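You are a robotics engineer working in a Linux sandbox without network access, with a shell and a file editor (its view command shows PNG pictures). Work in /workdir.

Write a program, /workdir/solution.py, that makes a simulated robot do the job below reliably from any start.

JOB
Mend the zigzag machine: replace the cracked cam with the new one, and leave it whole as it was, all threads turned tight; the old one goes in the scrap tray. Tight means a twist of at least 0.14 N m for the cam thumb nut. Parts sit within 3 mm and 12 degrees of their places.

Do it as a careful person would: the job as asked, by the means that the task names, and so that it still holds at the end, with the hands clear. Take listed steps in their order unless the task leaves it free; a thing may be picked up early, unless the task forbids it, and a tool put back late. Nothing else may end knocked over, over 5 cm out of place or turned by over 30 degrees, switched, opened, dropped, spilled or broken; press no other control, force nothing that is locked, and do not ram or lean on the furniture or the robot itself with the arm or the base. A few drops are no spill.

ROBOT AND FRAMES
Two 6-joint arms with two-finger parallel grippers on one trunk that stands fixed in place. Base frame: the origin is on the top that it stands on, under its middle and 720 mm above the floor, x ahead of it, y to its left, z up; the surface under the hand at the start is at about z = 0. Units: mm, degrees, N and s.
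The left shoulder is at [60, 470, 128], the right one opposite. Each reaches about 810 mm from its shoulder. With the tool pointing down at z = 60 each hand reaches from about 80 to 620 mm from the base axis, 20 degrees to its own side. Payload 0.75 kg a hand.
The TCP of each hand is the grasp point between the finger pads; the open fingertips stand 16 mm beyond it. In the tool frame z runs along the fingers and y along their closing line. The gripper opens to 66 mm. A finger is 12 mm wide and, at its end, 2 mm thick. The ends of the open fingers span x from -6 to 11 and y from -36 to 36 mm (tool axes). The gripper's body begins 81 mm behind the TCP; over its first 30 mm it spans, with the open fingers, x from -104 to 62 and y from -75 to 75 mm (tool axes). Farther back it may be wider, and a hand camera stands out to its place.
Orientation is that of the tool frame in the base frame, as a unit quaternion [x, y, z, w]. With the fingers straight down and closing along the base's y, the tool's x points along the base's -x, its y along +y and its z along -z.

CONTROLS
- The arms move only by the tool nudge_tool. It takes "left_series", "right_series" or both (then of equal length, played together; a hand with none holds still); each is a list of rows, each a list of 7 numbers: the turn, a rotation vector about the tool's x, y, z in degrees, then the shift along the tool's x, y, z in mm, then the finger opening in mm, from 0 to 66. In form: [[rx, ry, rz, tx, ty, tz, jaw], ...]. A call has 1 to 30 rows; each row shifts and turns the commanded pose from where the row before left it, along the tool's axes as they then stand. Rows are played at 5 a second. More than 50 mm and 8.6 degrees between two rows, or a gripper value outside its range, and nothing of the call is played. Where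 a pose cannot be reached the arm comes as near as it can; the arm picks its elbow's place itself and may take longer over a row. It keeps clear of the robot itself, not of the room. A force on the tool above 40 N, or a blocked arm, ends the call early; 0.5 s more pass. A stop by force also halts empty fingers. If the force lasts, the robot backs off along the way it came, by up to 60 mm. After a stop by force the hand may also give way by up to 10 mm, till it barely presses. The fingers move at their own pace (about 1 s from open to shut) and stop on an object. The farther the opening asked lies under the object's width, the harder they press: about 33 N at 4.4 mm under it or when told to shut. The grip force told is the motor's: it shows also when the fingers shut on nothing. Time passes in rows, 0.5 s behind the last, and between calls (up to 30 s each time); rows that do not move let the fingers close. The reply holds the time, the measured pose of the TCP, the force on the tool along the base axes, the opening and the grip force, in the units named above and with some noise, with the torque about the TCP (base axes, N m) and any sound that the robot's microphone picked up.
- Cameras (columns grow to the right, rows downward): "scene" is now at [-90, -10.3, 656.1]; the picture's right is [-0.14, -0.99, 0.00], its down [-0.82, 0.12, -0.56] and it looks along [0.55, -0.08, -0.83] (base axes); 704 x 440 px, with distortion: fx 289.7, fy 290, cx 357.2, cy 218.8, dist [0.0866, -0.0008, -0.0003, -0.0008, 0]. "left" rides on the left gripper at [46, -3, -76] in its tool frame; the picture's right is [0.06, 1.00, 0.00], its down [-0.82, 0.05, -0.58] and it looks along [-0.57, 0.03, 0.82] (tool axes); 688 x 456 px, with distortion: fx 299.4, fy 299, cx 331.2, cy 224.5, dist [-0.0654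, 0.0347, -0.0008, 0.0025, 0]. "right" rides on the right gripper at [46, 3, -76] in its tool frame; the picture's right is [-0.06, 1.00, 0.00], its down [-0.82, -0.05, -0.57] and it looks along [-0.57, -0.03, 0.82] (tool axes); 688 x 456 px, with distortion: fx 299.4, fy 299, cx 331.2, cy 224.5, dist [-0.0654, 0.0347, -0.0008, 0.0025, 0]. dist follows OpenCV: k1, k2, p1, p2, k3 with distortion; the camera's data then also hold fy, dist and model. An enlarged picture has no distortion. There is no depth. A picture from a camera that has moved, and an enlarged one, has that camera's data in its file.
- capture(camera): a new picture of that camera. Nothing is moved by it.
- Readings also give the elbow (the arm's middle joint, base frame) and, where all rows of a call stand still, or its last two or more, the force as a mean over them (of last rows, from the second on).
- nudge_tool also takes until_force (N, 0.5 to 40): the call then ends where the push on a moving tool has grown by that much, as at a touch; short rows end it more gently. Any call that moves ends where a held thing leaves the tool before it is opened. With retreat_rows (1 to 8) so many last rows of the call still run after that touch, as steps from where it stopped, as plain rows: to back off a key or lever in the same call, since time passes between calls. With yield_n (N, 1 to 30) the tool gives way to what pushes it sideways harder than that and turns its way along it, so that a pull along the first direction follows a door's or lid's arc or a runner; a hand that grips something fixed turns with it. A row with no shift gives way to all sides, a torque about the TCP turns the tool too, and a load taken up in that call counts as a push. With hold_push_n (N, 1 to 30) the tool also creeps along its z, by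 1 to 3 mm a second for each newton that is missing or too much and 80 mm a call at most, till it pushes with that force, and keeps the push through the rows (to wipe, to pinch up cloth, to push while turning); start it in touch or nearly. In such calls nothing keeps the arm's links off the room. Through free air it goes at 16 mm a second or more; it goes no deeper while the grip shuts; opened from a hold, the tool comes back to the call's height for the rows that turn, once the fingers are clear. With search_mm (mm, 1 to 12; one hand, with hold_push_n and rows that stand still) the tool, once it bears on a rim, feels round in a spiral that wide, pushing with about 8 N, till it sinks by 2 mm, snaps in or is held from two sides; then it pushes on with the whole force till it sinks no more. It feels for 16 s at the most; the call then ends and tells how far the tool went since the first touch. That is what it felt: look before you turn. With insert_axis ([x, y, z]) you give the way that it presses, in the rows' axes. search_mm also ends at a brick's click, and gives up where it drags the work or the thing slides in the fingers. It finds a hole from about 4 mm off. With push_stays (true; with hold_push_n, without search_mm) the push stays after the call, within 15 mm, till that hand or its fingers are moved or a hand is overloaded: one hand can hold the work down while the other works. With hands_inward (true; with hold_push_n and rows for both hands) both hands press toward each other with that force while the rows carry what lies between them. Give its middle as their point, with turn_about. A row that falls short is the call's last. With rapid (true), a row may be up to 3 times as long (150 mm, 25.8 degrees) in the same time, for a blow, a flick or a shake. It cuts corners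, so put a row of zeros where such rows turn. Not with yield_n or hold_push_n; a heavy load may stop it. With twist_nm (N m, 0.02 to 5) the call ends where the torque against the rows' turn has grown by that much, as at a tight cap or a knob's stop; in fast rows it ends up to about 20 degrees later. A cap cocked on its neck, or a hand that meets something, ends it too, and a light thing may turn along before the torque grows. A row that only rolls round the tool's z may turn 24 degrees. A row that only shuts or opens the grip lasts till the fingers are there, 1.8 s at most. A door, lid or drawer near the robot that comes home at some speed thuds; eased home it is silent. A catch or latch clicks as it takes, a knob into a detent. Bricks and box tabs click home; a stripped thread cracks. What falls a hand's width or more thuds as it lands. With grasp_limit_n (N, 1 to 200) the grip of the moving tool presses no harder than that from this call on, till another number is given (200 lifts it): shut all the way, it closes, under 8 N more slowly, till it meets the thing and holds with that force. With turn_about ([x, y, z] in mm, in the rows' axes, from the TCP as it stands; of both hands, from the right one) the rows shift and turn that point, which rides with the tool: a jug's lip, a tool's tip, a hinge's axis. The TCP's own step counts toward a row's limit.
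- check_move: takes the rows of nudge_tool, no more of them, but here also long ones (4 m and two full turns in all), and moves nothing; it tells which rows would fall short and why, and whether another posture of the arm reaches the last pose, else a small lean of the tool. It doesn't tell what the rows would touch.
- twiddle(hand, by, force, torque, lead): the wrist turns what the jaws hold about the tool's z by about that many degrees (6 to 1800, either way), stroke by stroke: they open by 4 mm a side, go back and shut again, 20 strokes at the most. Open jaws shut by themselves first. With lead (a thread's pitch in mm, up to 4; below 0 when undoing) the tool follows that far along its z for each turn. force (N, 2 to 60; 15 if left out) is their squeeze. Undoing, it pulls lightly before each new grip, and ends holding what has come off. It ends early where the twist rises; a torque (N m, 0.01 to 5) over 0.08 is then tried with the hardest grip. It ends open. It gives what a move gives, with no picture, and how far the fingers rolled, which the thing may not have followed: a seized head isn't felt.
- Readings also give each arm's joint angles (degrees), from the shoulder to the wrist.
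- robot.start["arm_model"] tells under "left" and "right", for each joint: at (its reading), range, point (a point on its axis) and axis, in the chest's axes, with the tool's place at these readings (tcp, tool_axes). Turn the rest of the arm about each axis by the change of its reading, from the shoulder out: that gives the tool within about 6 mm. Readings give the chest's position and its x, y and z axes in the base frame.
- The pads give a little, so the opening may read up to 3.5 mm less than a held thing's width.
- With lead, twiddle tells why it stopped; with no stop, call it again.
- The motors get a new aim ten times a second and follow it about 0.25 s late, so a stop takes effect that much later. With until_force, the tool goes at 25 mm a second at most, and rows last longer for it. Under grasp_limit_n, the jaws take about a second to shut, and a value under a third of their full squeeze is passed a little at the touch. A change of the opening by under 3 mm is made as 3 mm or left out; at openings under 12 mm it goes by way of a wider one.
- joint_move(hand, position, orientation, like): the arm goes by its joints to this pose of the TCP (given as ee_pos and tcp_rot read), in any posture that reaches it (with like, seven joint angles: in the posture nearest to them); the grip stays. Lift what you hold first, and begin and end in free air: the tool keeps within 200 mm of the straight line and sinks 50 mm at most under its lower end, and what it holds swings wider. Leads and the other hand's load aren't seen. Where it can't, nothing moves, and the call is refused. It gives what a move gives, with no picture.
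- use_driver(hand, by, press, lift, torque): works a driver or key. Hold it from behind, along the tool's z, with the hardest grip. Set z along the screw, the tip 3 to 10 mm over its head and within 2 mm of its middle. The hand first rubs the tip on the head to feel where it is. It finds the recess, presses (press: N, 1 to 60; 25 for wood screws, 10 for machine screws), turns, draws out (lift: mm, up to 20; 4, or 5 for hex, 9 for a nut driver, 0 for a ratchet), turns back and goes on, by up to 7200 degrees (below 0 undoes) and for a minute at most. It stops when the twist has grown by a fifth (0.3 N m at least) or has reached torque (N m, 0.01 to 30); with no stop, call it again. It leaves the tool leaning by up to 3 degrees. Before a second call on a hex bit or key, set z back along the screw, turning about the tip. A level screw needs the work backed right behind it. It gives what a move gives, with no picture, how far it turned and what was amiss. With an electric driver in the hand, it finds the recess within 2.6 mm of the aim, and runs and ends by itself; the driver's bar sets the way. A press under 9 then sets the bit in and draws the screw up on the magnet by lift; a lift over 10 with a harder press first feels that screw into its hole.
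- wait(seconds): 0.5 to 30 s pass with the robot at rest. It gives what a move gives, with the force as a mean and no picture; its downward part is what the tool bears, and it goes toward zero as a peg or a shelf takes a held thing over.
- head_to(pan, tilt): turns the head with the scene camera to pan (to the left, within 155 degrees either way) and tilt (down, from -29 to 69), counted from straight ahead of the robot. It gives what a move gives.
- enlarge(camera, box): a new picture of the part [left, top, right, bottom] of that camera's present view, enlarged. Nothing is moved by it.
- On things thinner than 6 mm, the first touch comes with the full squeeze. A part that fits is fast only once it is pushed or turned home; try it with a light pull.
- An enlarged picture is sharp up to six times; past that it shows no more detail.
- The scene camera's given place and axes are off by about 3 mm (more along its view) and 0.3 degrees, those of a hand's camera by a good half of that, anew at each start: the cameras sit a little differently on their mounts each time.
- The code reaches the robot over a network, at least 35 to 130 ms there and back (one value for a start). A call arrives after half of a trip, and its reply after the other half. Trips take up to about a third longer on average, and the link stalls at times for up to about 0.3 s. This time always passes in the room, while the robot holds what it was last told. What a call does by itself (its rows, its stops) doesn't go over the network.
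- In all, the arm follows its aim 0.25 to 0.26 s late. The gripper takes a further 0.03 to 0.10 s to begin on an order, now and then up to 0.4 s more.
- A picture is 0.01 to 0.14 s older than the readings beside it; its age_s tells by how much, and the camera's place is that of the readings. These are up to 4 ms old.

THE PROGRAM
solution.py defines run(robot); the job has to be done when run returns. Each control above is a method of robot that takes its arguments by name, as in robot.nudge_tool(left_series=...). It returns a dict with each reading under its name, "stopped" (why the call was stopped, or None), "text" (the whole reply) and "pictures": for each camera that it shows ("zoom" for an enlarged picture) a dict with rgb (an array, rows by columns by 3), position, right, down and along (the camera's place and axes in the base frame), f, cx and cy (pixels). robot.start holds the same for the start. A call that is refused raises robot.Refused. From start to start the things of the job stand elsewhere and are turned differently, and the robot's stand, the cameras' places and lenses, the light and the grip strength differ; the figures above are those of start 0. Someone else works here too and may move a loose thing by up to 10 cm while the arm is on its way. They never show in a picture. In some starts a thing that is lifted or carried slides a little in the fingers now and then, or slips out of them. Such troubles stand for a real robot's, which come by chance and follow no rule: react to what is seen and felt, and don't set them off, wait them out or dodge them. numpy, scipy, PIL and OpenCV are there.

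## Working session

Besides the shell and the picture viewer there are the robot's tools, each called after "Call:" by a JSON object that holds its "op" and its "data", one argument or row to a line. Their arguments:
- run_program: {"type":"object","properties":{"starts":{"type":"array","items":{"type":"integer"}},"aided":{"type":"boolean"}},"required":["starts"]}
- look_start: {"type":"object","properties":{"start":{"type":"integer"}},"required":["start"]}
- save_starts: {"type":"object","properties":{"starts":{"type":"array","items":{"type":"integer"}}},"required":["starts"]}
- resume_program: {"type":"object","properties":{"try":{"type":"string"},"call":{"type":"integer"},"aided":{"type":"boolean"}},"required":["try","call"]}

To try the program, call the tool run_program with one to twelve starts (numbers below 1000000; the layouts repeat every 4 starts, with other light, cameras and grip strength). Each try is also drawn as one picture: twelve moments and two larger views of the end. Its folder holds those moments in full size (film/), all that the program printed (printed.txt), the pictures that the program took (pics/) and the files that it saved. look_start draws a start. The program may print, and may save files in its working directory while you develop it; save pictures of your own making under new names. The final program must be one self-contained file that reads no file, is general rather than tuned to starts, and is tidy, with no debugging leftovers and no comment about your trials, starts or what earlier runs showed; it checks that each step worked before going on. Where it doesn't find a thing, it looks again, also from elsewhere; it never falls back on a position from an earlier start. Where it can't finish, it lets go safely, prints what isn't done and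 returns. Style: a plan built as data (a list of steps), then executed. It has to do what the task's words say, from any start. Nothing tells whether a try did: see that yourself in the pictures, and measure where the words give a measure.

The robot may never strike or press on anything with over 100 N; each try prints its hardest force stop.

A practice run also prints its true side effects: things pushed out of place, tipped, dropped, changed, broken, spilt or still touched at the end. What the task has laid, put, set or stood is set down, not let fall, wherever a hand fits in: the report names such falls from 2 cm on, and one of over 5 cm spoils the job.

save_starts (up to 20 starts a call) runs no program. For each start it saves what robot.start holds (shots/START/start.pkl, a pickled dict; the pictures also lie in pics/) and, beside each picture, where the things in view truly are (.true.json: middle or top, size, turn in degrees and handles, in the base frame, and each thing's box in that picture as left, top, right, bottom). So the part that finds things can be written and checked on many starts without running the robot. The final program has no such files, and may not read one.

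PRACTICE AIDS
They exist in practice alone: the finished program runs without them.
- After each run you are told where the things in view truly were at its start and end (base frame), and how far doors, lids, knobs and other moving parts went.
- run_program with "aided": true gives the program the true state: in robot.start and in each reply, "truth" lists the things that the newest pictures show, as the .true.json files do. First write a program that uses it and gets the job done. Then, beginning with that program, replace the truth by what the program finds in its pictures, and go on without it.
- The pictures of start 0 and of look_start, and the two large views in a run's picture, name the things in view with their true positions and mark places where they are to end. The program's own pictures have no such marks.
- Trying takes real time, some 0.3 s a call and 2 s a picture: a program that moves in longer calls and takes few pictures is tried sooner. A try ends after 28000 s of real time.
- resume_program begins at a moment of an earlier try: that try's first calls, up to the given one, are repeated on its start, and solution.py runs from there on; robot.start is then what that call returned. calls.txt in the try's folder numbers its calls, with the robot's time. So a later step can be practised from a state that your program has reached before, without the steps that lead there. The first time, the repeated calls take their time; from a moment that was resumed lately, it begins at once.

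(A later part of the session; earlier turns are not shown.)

View /tmp/stack.png

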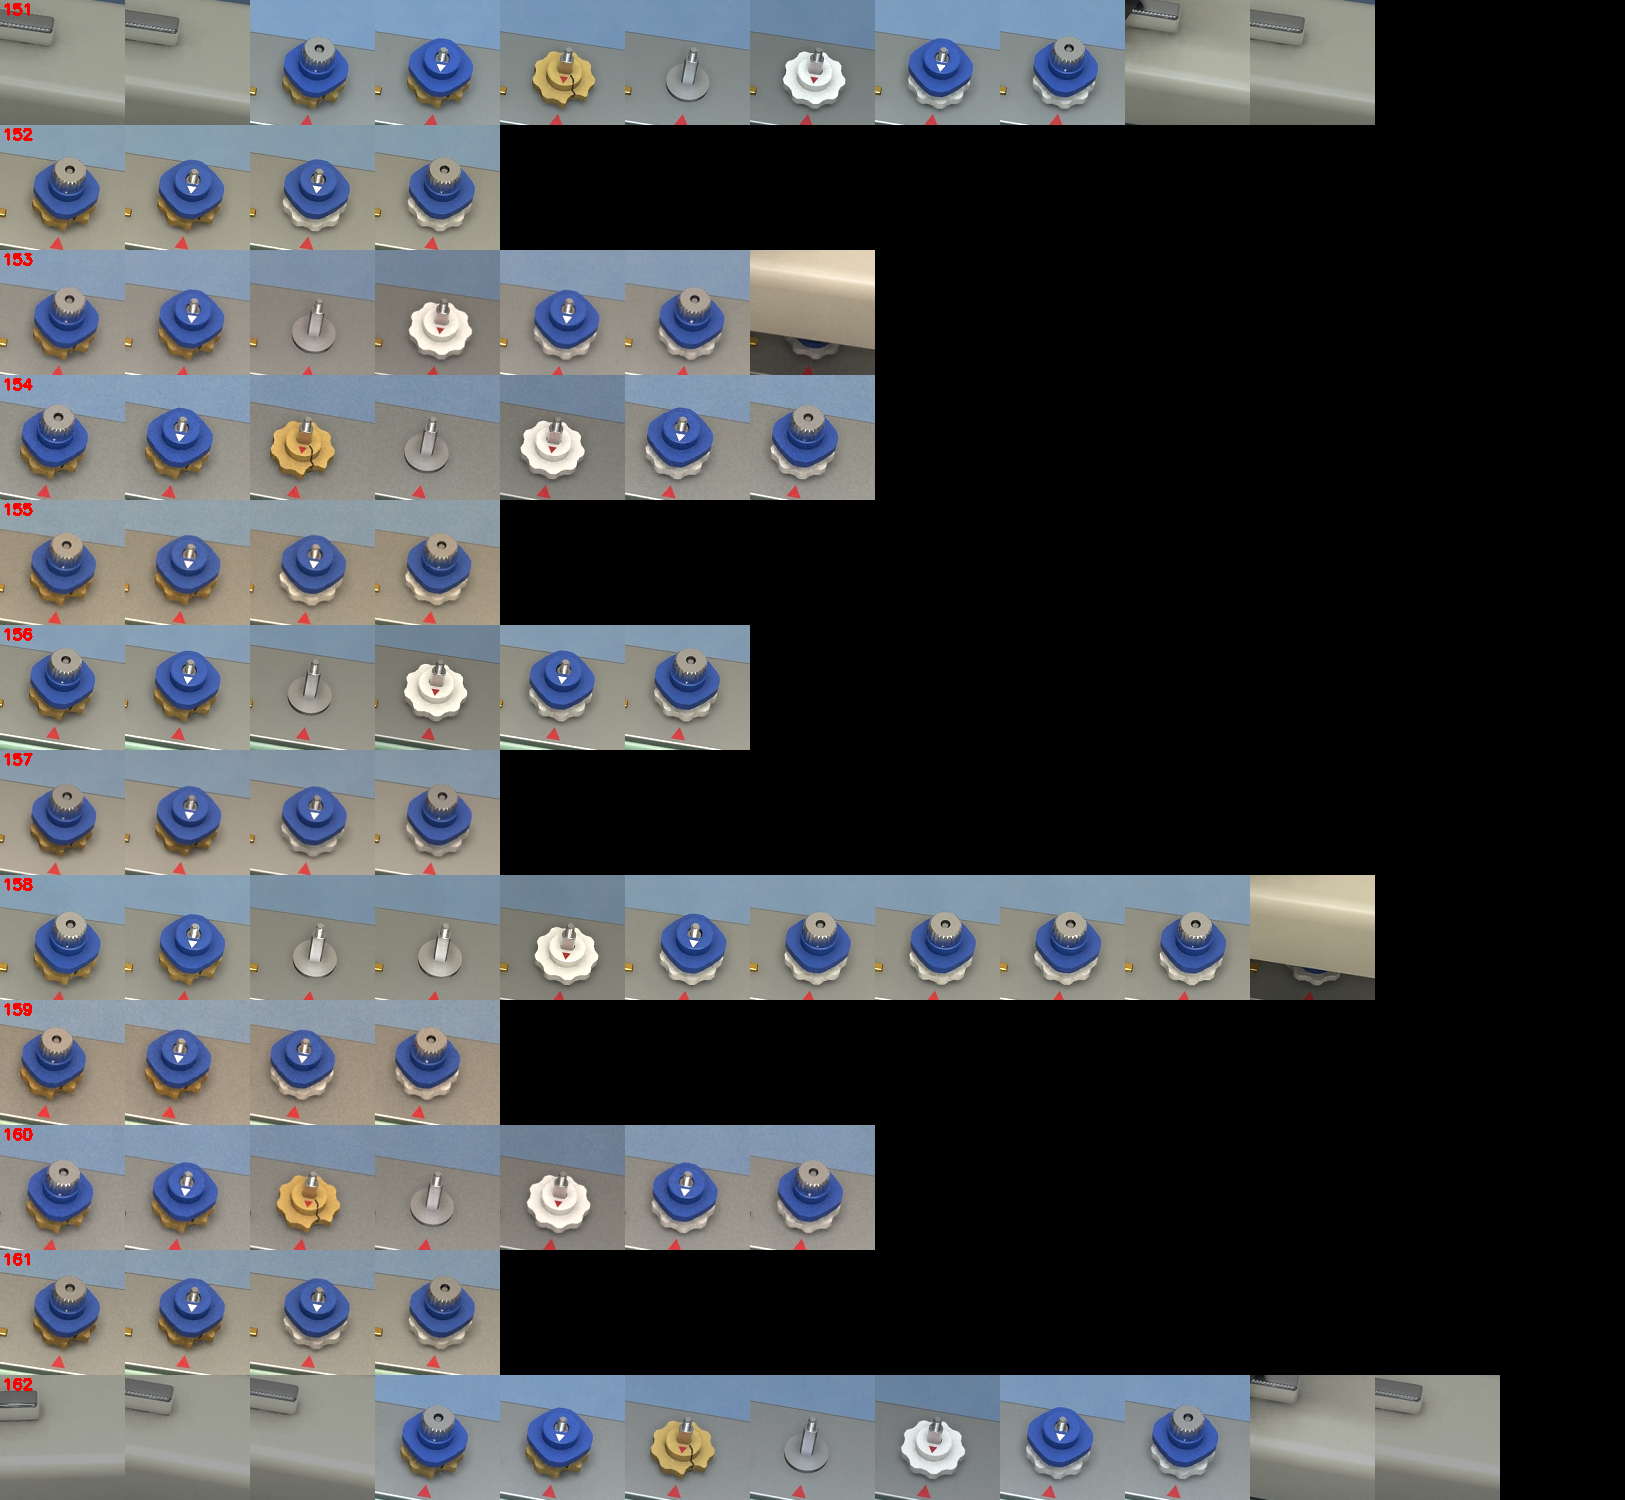

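Call:
{"op": "run_program", "data": {
  "starts": [163,164,165,166,167,168,169,170,171,172,173,174]
}}

```text
start 163: the program ran to its end; ended at 731 s after 572 calls; force stops 0; side effects: none; picture: runs/060_start163/film.png
truly, at the start (base frame, mm): new cam middle [165.0, 320.0, 8.0], turned -65.0 degrees; top cover middle [195.0, 57.0, 230.0], turned -90.0 degrees; scrap tray top [145.0, -260.0, 4.0], turned -90.0 degrees; leaflet middle [427.0, -336.0, 133.0], turned -93.0 degrees; fabric bolt middle [360.0, -800.0, 203.0], turned -91.0 degrees; scrap tray middle [145.0, -260.0, 13.0], turned -90.0 degrees
truly, at the end (base frame, mm): top cover middle [195.0, 57.0, 230.0], turned -90.0 degrees; cracked cam middle [147.0, -257.0, 12.0], turned -111.0 degrees; scrap tray top [145.0, -260.0, 4.0], turned -90.0 degrees; leaflet middle [427.0, -336.0, 133.0], turned -93.0 degrees; fabric bolt middle [360.0, -800.0, 203.0], turned -91.0 degrees; scrap tray middle [145.0, -260.0, 13.0], turned -90.0 degrees
screw the thumb nut on tight: the left arm was stopped: stopped in row 6 (left hand): the held thing left the tool; the commanded pose is now the measured one
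the nut holds a twist of 0.23 N m
Done: the new cam is in, the machine is whole and the cracked cam lies in the tray.

start 164: the program ran to its end; ended at 686 s after 531 calls; force stops 0; side effects: none; picture: runs/060_start164/film.png
truly, at the start (base frame, mm): new cam middle [165.0, 320.0, 8.0], turned -65.0 degrees; top cover middle [195.0, 57.0, 230.0], turned -90.0 degrees; scrap tray top [145.0, -260.0, 4.0], turned -90.0 degrees; leaflet middle [411.0, -307.0, 133.0], turned -86.0 degrees; fabric bolt middle [360.0, -800.0, 203.0], turned -91.0 degrees; scrap tray middle [145.0, -260.0, 13.0], turned -90.0 degrees
truly, at the end (base frame, mm): top cover middle [195.0, 57.0, 230.0], turned -90.0 degrees; cracked cam middle [147.0, -259.0, 12.0], turned -111.0 degrees; scrap tray top [145.0, -260.0, 4.0], turned -90.0 degrees; leaflet middle [411.0, -307.0, 133.0], turned -86.0 degrees; fabric bolt middle [360.0, -800.0, 203.0], turned -91.0 degrees; scrap tray middle [145.0, -260.0, 13.0], turned -90.0 degrees
the nut holds a twist of 0.32 N m
Done: the new cam is in, the machine is whole and the cracked cam lies in the tray.

start 165: the program ran to its end; ended at 684 s after 490 calls; force stops 0; side effects: none; picture: runs/060_start165/film.png
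truly, at the start (base frame, mm): new cam middle [165.0, 320.0, 8.0], turned -65.0 degrees; top cover middle [195.0, 57.0, 230.0], turned -90.0 degrees; scrap tray top [145.0, -260.0, 4.0], turned -90.0 degrees; leaflet middle [425.0, -315.0, 133.0], turned -81.0 degrees; fabric bolt middle [360.0, -800.0, 203.0], turned -91.0 degrees; scrap tray middle [145.0, -260.0, 13.0], turned -90.0 degrees
truly, at the end (base frame, mm): top cover middle [195.0, 57.0, 230.0], turned -90.0 degrees; cracked cam middle [150.0, -256.0, 12.0], turned -114.0 degrees; scrap tray top [145.0, -260.0, 4.0], turned -90.0 degrees; leaflet middle [425.0, -315.0, 133.0], turned -81.0 degrees; fabric bolt middle [360.0, -800.0, 203.0], turned -91.0 degrees; scrap tray middle [145.0, -260.0, 13.0], turned -90.0 degrees
the nut holds a twist of 0.28 N m
Done: the new cam is in, the machine is whole and the cracked cam lies in the tray.

start 166: the program ran to its end; ended at 716 s after 530 calls; force stops 0; side effects: none; picture: runs/060_start166/film.png
truly, at the start (base frame, mm): new cam middle [165.0, 320.0, 8.0], turned -65.0 degrees; top cover middle [195.0, 57.0, 230.0], turned -90.0 degrees; scrap tray top [145.0, -260.0, 4.0], turned -90.0 degrees; leaflet middle [464.0, -315.0, 133.0], turned -74.0 degrees; fabric bolt middle [360.0, -800.0, 203.0], turned -91.0 degrees; scrap tray middle [145.0, -260.0, 13.0], turned -90.0 degrees
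truly, at the end (base frame, mm): top cover middle [196.0, 57.0, 230.0], turned -90.0 degrees; cracked cam middle [150.0, -258.0, 12.0], turned -111.0 degrees; scrap tray top [145.0, -260.0, 4.0], turned -90.0 degrees; leaflet middle [464.0, -315.0, 133.0], turned -74.0 degrees; fabric bolt middle [360.0, -800.0, 203.0], turned -91.0 degrees; scrap tray middle [145.0, -260.0, 13.0], turned -90.0 degrees
the nut holds a twist of 0.23 N m
Done: the new cam is in, the machine is whole and the cracked cam lies in the tray.

start 167: the program ran to its end; ended at 739 s after 525 calls; force stops 0; side effects: none; picture: runs/060_start167/film.png
truly, at the start (base frame, mm): new cam middle [165.0, 320.0, 8.0], turned -65.0 degrees; top cover middle [195.0, 57.0, 230.0], turned -90.0 degrees; scrap tray top [145.0, -260.0, 4.0], turned -90.0 degrees; leaflet middle [427.0, -336.0, 133.0], turned -93.0 degrees; fabric bolt middle [360.0, -800.0, 203.0], turned -91.0 degrees; scrap tray middle [145.0, -260.0, 13.0], turned -90.0 degrees
truly, at the end (base frame, mm): top cover middle [196.0, 58.0, 230.0], turned -90.0 degrees; cracked cam middle [146.0, -254.0, 12.0], turned -111.0 degrees; scrap tray top [145.0, -260.0, 4.0], turned -90.0 degrees; leaflet middle [427.0, -336.0, 133.0], turned -93.0 degrees; fabric bolt middle [360.0, -800.0, 203.0], turned -91.0 degrees; scrap tray middle [145.0, -260.0, 13.0], turned -90.0 degrees
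take the cover off: the left arm was stopped: stopped in row 20 (left hand): the held thing left the tool; the commanded pose is now the measured one
the nut holds a twist of 0.22 N m
Done: the new cam is in, the machine is whole and the cracked cam lies in the tray.

start 168: the program ran to its end; ended at 685 s after 524 calls; force stops 0; side effects: none; picture: runs/060_start168/film.png
truly, at the start (base frame, mm): new cam middle [165.0, 320.0, 8.0], turned -65.0 degrees; top cover middle [195.0, 57.0, 230.0], turned -90.0 degrees; scrap tray top [145.0, -260.0, 4.0], turned -90.0 degrees; leaflet middle [411.0, -307.0, 133.0], turned -86.0 degrees; fabric bolt middle [360.0, -800.0, 203.0], turned -91.0 degrees; scrap tray middle [145.0, -260.0, 13.0], turned -90.0 degrees
truly, at the end (base frame, mm): top cover middle [195.0, 57.0, 230.0], turned -90.0 degrees; cracked cam middle [149.0, -256.0, 12.0], turned -112.0 degrees; scrap tray top [145.0, -260.0, 4.0], turned -90.0 degrees; leaflet middle [411.0, -307.0, 133.0], turned -86.0 degrees; fabric bolt middle [360.0, -800.0, 203.0], turned -91.0 degrees; scrap tray middle [145.0, -260.0, 13.0], turned -90.0 degrees
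take the scallop cam off: the left arm was stopped: stopped in row 19 (left hand): the held thing left the tool; the commanded pose is now the measured one
the nut holds a twist of 0.26 N m
Done: the new cam is in, the machine is whole and the cracked cam lies in the tray.

start 169: the program ran to its end; ended at 694 s after 524 calls; force stops 0; side effects: none; picture: runs/060_start169/film.png
truly, at the start (base frame, mm): new cam middle [165.0, 320.0, 8.0], turned -65.0 degrees; top cover middle [195.0, 57.0, 230.0], turned -90.0 degrees; scrap tray top [145.0, -260.0, 4.0], turned -90.0 degrees; leaflet middle [425.0, -315.0, 133.0], turned -81.0 degrees; fabric bolt middle [360.0, -800.0, 203.0], turned -91.0 degrees; scrap tray middle [145.0, -260.0, 13.0], turned -90.0 degrees
truly, at the end (base frame, mm): top cover middle [194.0, 58.0, 230.0], turned -90.0 degrees; cracked cam middle [147.0, -256.0, 12.0], turned -111.0 degrees; scrap tray top [145.0, -260.0, 4.0], turned -90.0 degrees; leaflet middle [425.0, -315.0, 133.0], turned -81.0 degrees; fabric bolt middle [360.0, -800.0, 203.0], turned -91.0 degrees; scrap tray middle [145.0, -260.0, 13.0], turned -90.0 degrees
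the nut holds a twist of 0.24 N m
Done: the new cam is in, the machine is whole and the cracked cam lies in the tray.

start 170: the program ran to its end; ended at 722 s after 530 calls; force stops 0; side effects: none; picture: runs/060_start170/film.png
truly, at the start (base frame, mm): new cam middle [165.0, 320.0, 8.0], turned -65.0 degrees; top cover middle [195.0, 57.0, 230.0], turned -90.0 degrees; scrap tray top [145.0, -260.0, 4.0], turned -90.0 degrees; leaflet middle [464.0, -315.0, 133.0], turned -74.0 degrees; fabric bolt middle [360.0, -800.0, 203.0], turned -91.0 degrees; scrap tray middle [145.0, -260.0, 13.0], turned -90.0 degrees
truly, at the end (base frame, mm): top cover middle [195.0, 57.0, 230.0], turned -90.0 degrees; cracked cam middle [150.0, -259.0, 12.0], turned -112.0 degrees; scrap tray top [145.0, -260.0, 4.0], turned -90.0 degrees; leaflet middle [464.0, -315.0, 133.0], turned -74.0 degrees; fabric bolt middle [360.0, -800.0, 203.0], turned -91.0 degrees; scrap tray middle [145.0, -260.0, 13.0], turned -90.0 degrees
the nut holds a twist of 0.26 N m
Done: the new cam is in, the machine is whole and the cracked cam lies in the tray.

start 171: the program ran to its end; ended at 733 s after 578 calls; force stops 0; side effects: none; picture: runs/060_start171/film.png
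truly, at the start (base frame, mm): new cam middle [165.0, 320.0, 8.0], turned -65.0 degrees; top cover middle [195.0, 57.0, 230.0], turned -90.0 degrees; scrap tray top [145.0, -260.0, 4.0], turned -90.0 degrees; leaflet middle [427.0, -336.0, 133.0], turned -93.0 degrees; fabric bolt middle [360.0, -800.0, 203.0], turned -91.0 degrees; scrap tray middle [145.0, -260.0, 13.0], turned -90.0 degrees
truly, at the end (base frame, mm): top cover middle [195.0, 57.0, 230.0], turned -90.0 degrees; cracked cam middle [146.0, -256.0, 12.0], turned -111.0 degrees; scrap tray top [145.0, -260.0, 4.0], turned -90.0 degrees; leaflet middle [427.0, -336.0, 133.0], turned -93.0 degrees; fabric bolt middle [360.0, -800.0, 203.0], turned -91.0 degrees; scrap tray middle [145.0, -260.0, 13.0], turned -90.0 degrees
the nut holds a twist of 0.22 N m
Done: the new cam is in, the machine is whole and the cracked cam lies in the tray.

start 172: the program ran to its end; ended at 666 s after 555 calls; force stops 0; side effects: none; picture: runs/060_start172/film.png
truly, at the start (base frame, mm): new cam middle [165.0, 320.0, 8.0], turned -65.0 degrees; top cover middle [195.0, 57.0, 230.0], turned -90.0 degrees; scrap tray top [145.0, -260.0, 4.0], turned -90.0 degrees; leaflet middle [411.0, -307.0, 133.0], turned -86.0 degrees; fabric bolt middle [360.0, -800.0, 203.0], turned -91.0 degrees; scrap tray middle [145.0, -260.0, 13.0], turned -90.0 degrees
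truly, at the end (base frame, mm): top cover middle [196.0, 58.0, 230.0], turned -90.0 degrees; cracked cam middle [148.0, -257.0, 12.0], turned -111.0 degrees; scrap tray top [145.0, -260.0, 4.0], turned -90.0 degrees; leaflet middle [411.0, -307.0, 133.0], turned -86.0 degrees; fabric bolt middle [360.0, -800.0, 203.0], turned -91.0 degrees; scrap tray middle [145.0, -260.0, 13.0], turned -90.0 degrees
the nut holds a twist of 0.23 N m
Done: the new cam is in, the machine is whole and the cracked cam lies in the tray.

start 173: the program ran to its end; ended at 669 s after 583 calls; force stops 0; side effects: none; picture: runs/060_start173/film.png
truly, at the start (base frame, mm): new cam middle [165.0, 320.0, 8.0], turned -65.0 degrees; top cover middle [195.0, 57.0, 230.0], turned -90.0 degrees; scrap tray top [145.0, -260.0, 4.0], turned -90.0 degrees; leaflet middle [425.0, -315.0, 133.0], turned -81.0 degrees; fabric bolt middle [360.0, -800.0, 203.0], turned -91.0 degrees; scrap tray middle [145.0, -260.0, 13.0], turned -90.0 degrees
truly, at the end (base frame, mm): top cover middle [195.0, 57.0, 230.0], turned -90.0 degrees; cracked cam middle [147.0, -256.0, 12.0], turned -111.0 degrees; scrap tray top [145.0, -260.0, 4.0], turned -90.0 degrees; leaflet middle [425.0, -315.0, 133.0], turned -81.0 degrees; fabric bolt middle [360.0, -800.0, 203.0], turned -91.0 degrees; scrap tray middle [145.0, -260.0, 13.0], turned -90.0 degrees
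the nut holds a twist of 0.31 N m
Done: the new cam is in, the machine is whole and the cracked cam lies in the tray.

start 174: the program ran to its end; ended at 704 s after 507 calls; force stops 0; side effects: none; picture: runs/060_start174/film.png
truly, at the start (base frame, mm): new cam middle [165.0, 320.0, 8.0], turned -65.0 degrees; top cover middle [195.0, 57.0, 230.0], turned -90.0 degrees; scrap tray top [145.0, -260.0, 4.0], turned -90.0 degrees; leaflet middle [464.0, -315.0, 133.0], turned -74.0 degrees; fabric bolt middle [360.0, -800.0, 203.0], turned -91.0 degrees; scrap tray middle [145.0, -260.0, 13.0], turned -90.0 degrees
truly, at the end (base frame, mm): top cover middle [195.0, 57.0, 230.0], turned -90.0 degrees; cracked cam middle [151.0, -257.0, 12.0], turned -112.0 degrees; scrap tray top [145.0, -260.0, 4.0], turned -90.0 degrees; leaflet middle [464.0, -315.0, 133.0], turned -74.0 degrees; fabric bolt middle [360.0, -800.0, 203.0], turned -91.0 degrees; scrap tray middle [145.0, -260.0, 13.0], turned -90.0 degrees
the nut holds a twist of 0.25 N m
Done: the new cam is in, the machine is whole and the cracked cam lies in the tray.
```

```bash
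cd /workdir && python3 stack.py 060 && cmp solution.py final_059.py && echo same
```

```text
same
```

View /tmp/stack.png

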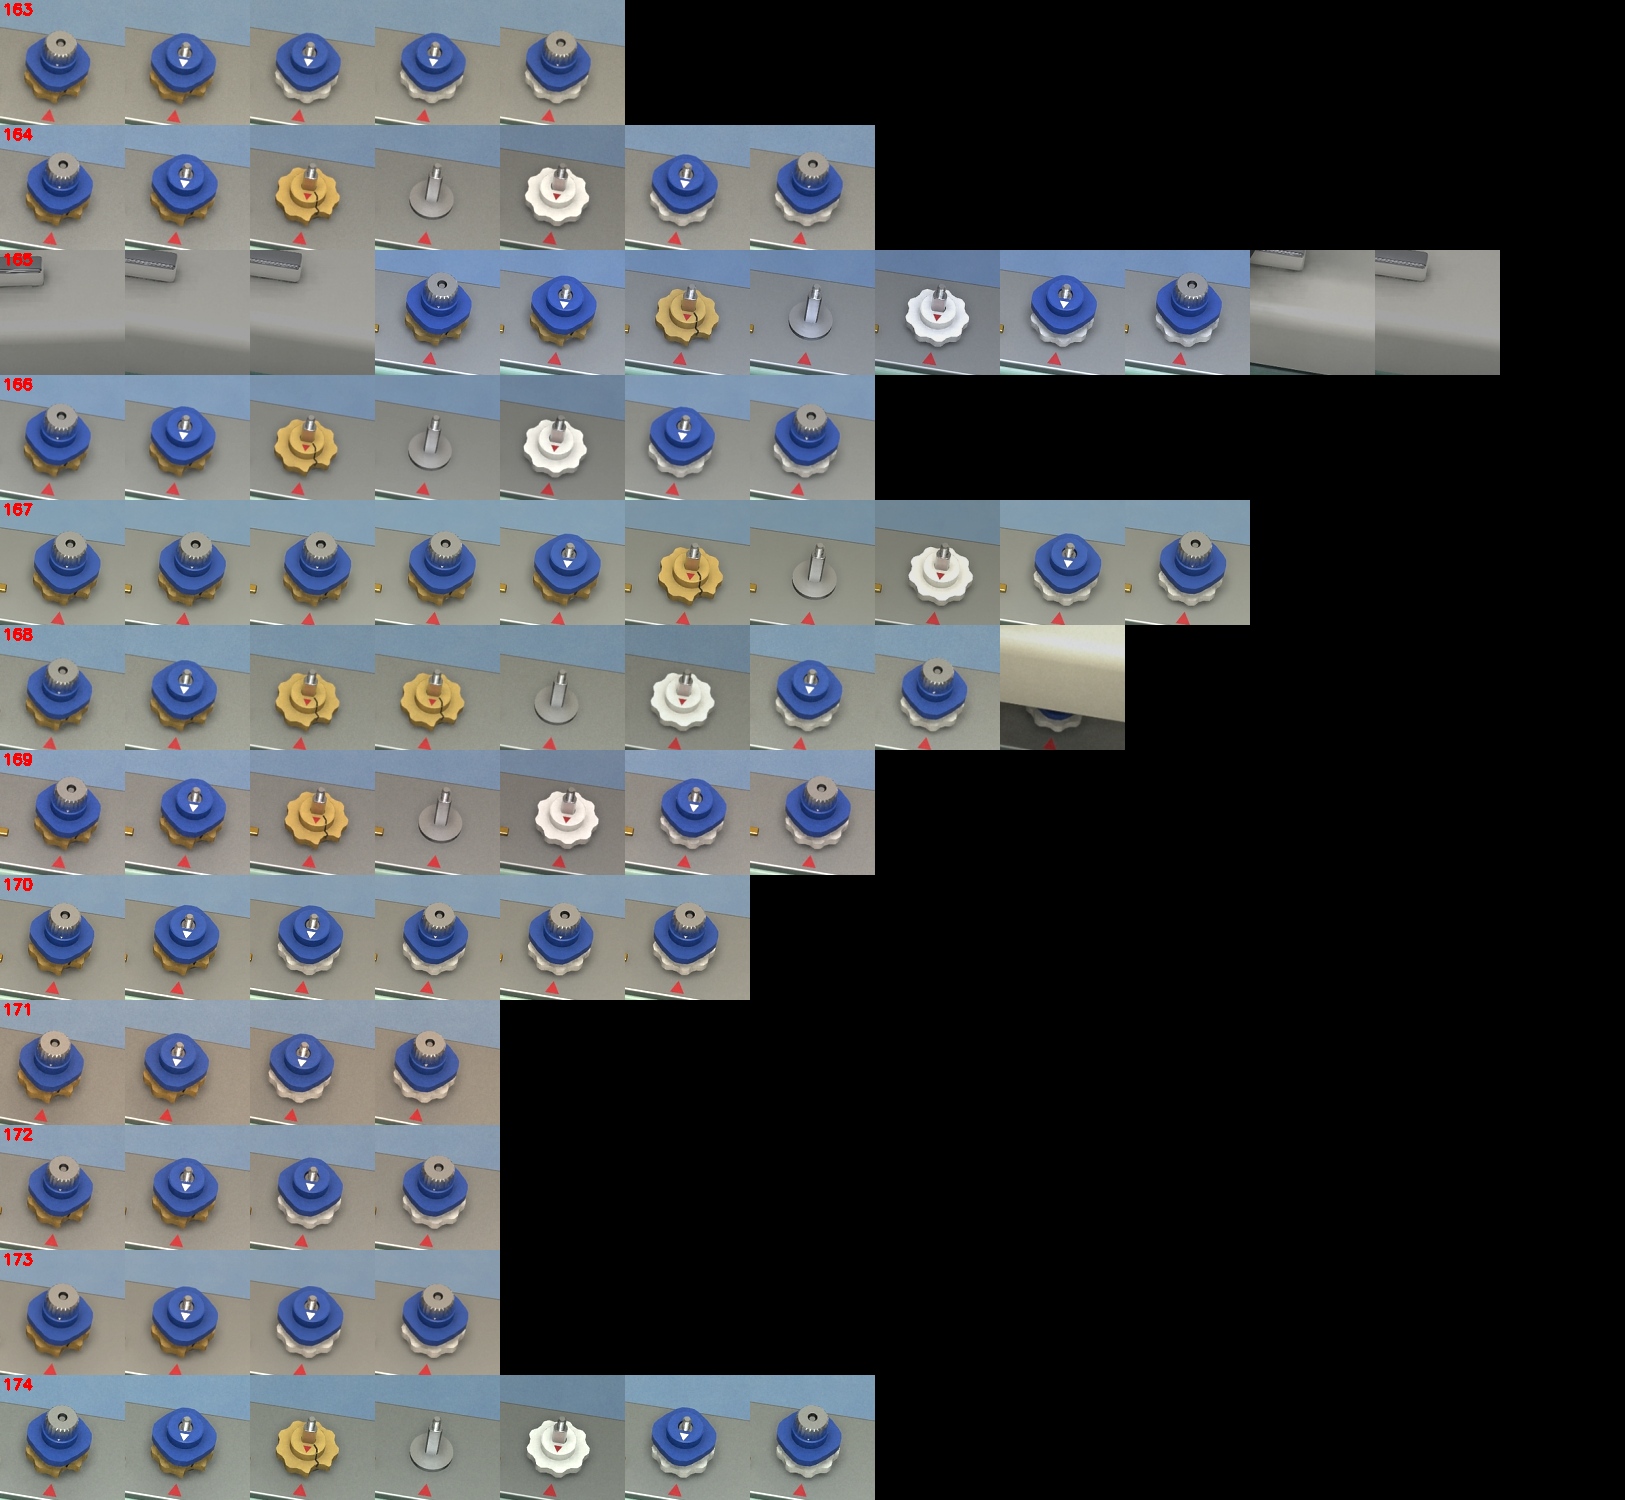

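View /workdir/runs/060_start168/film.png

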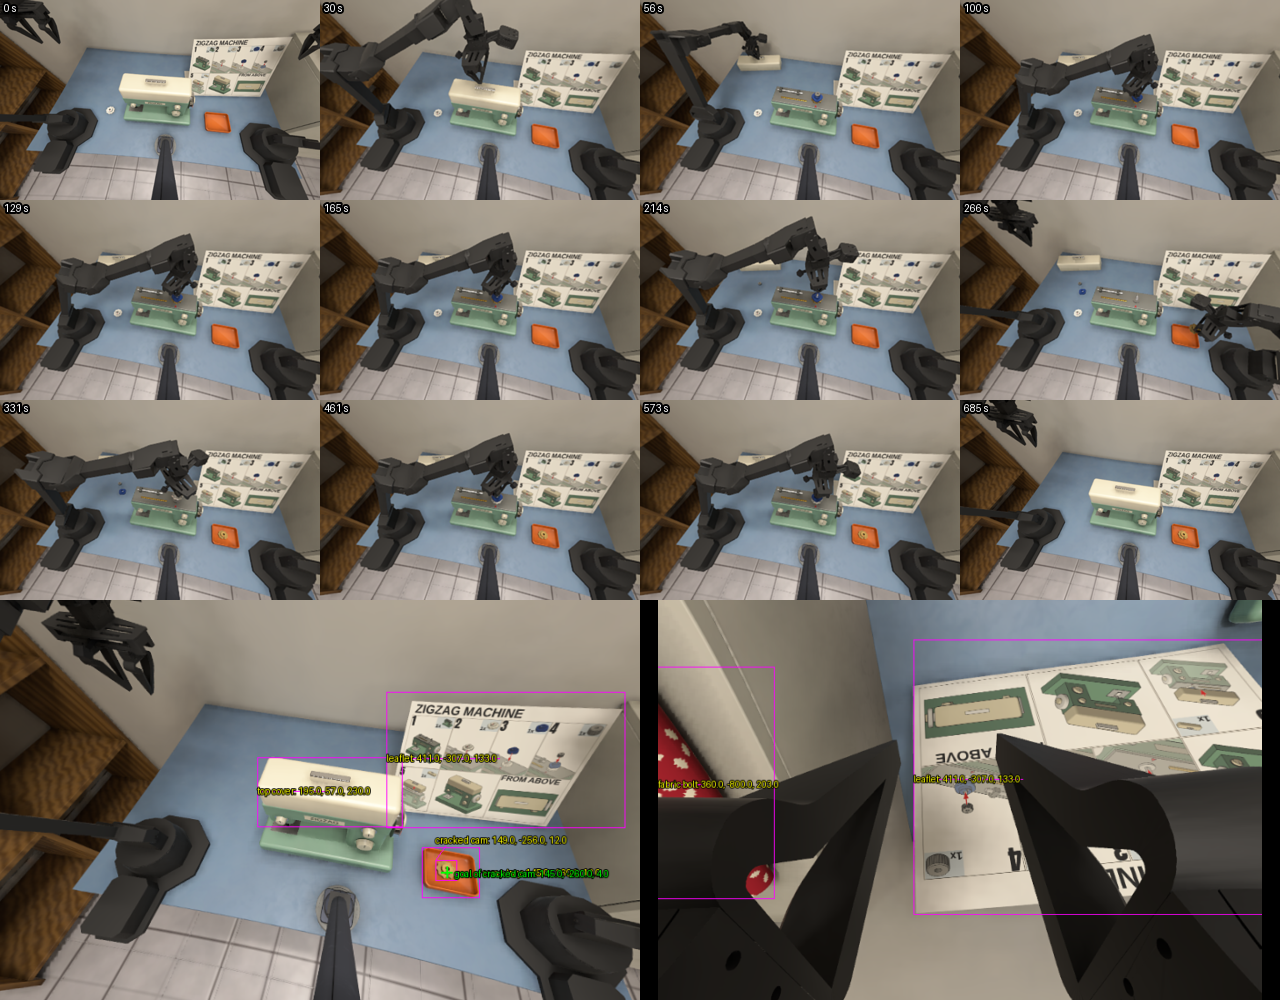

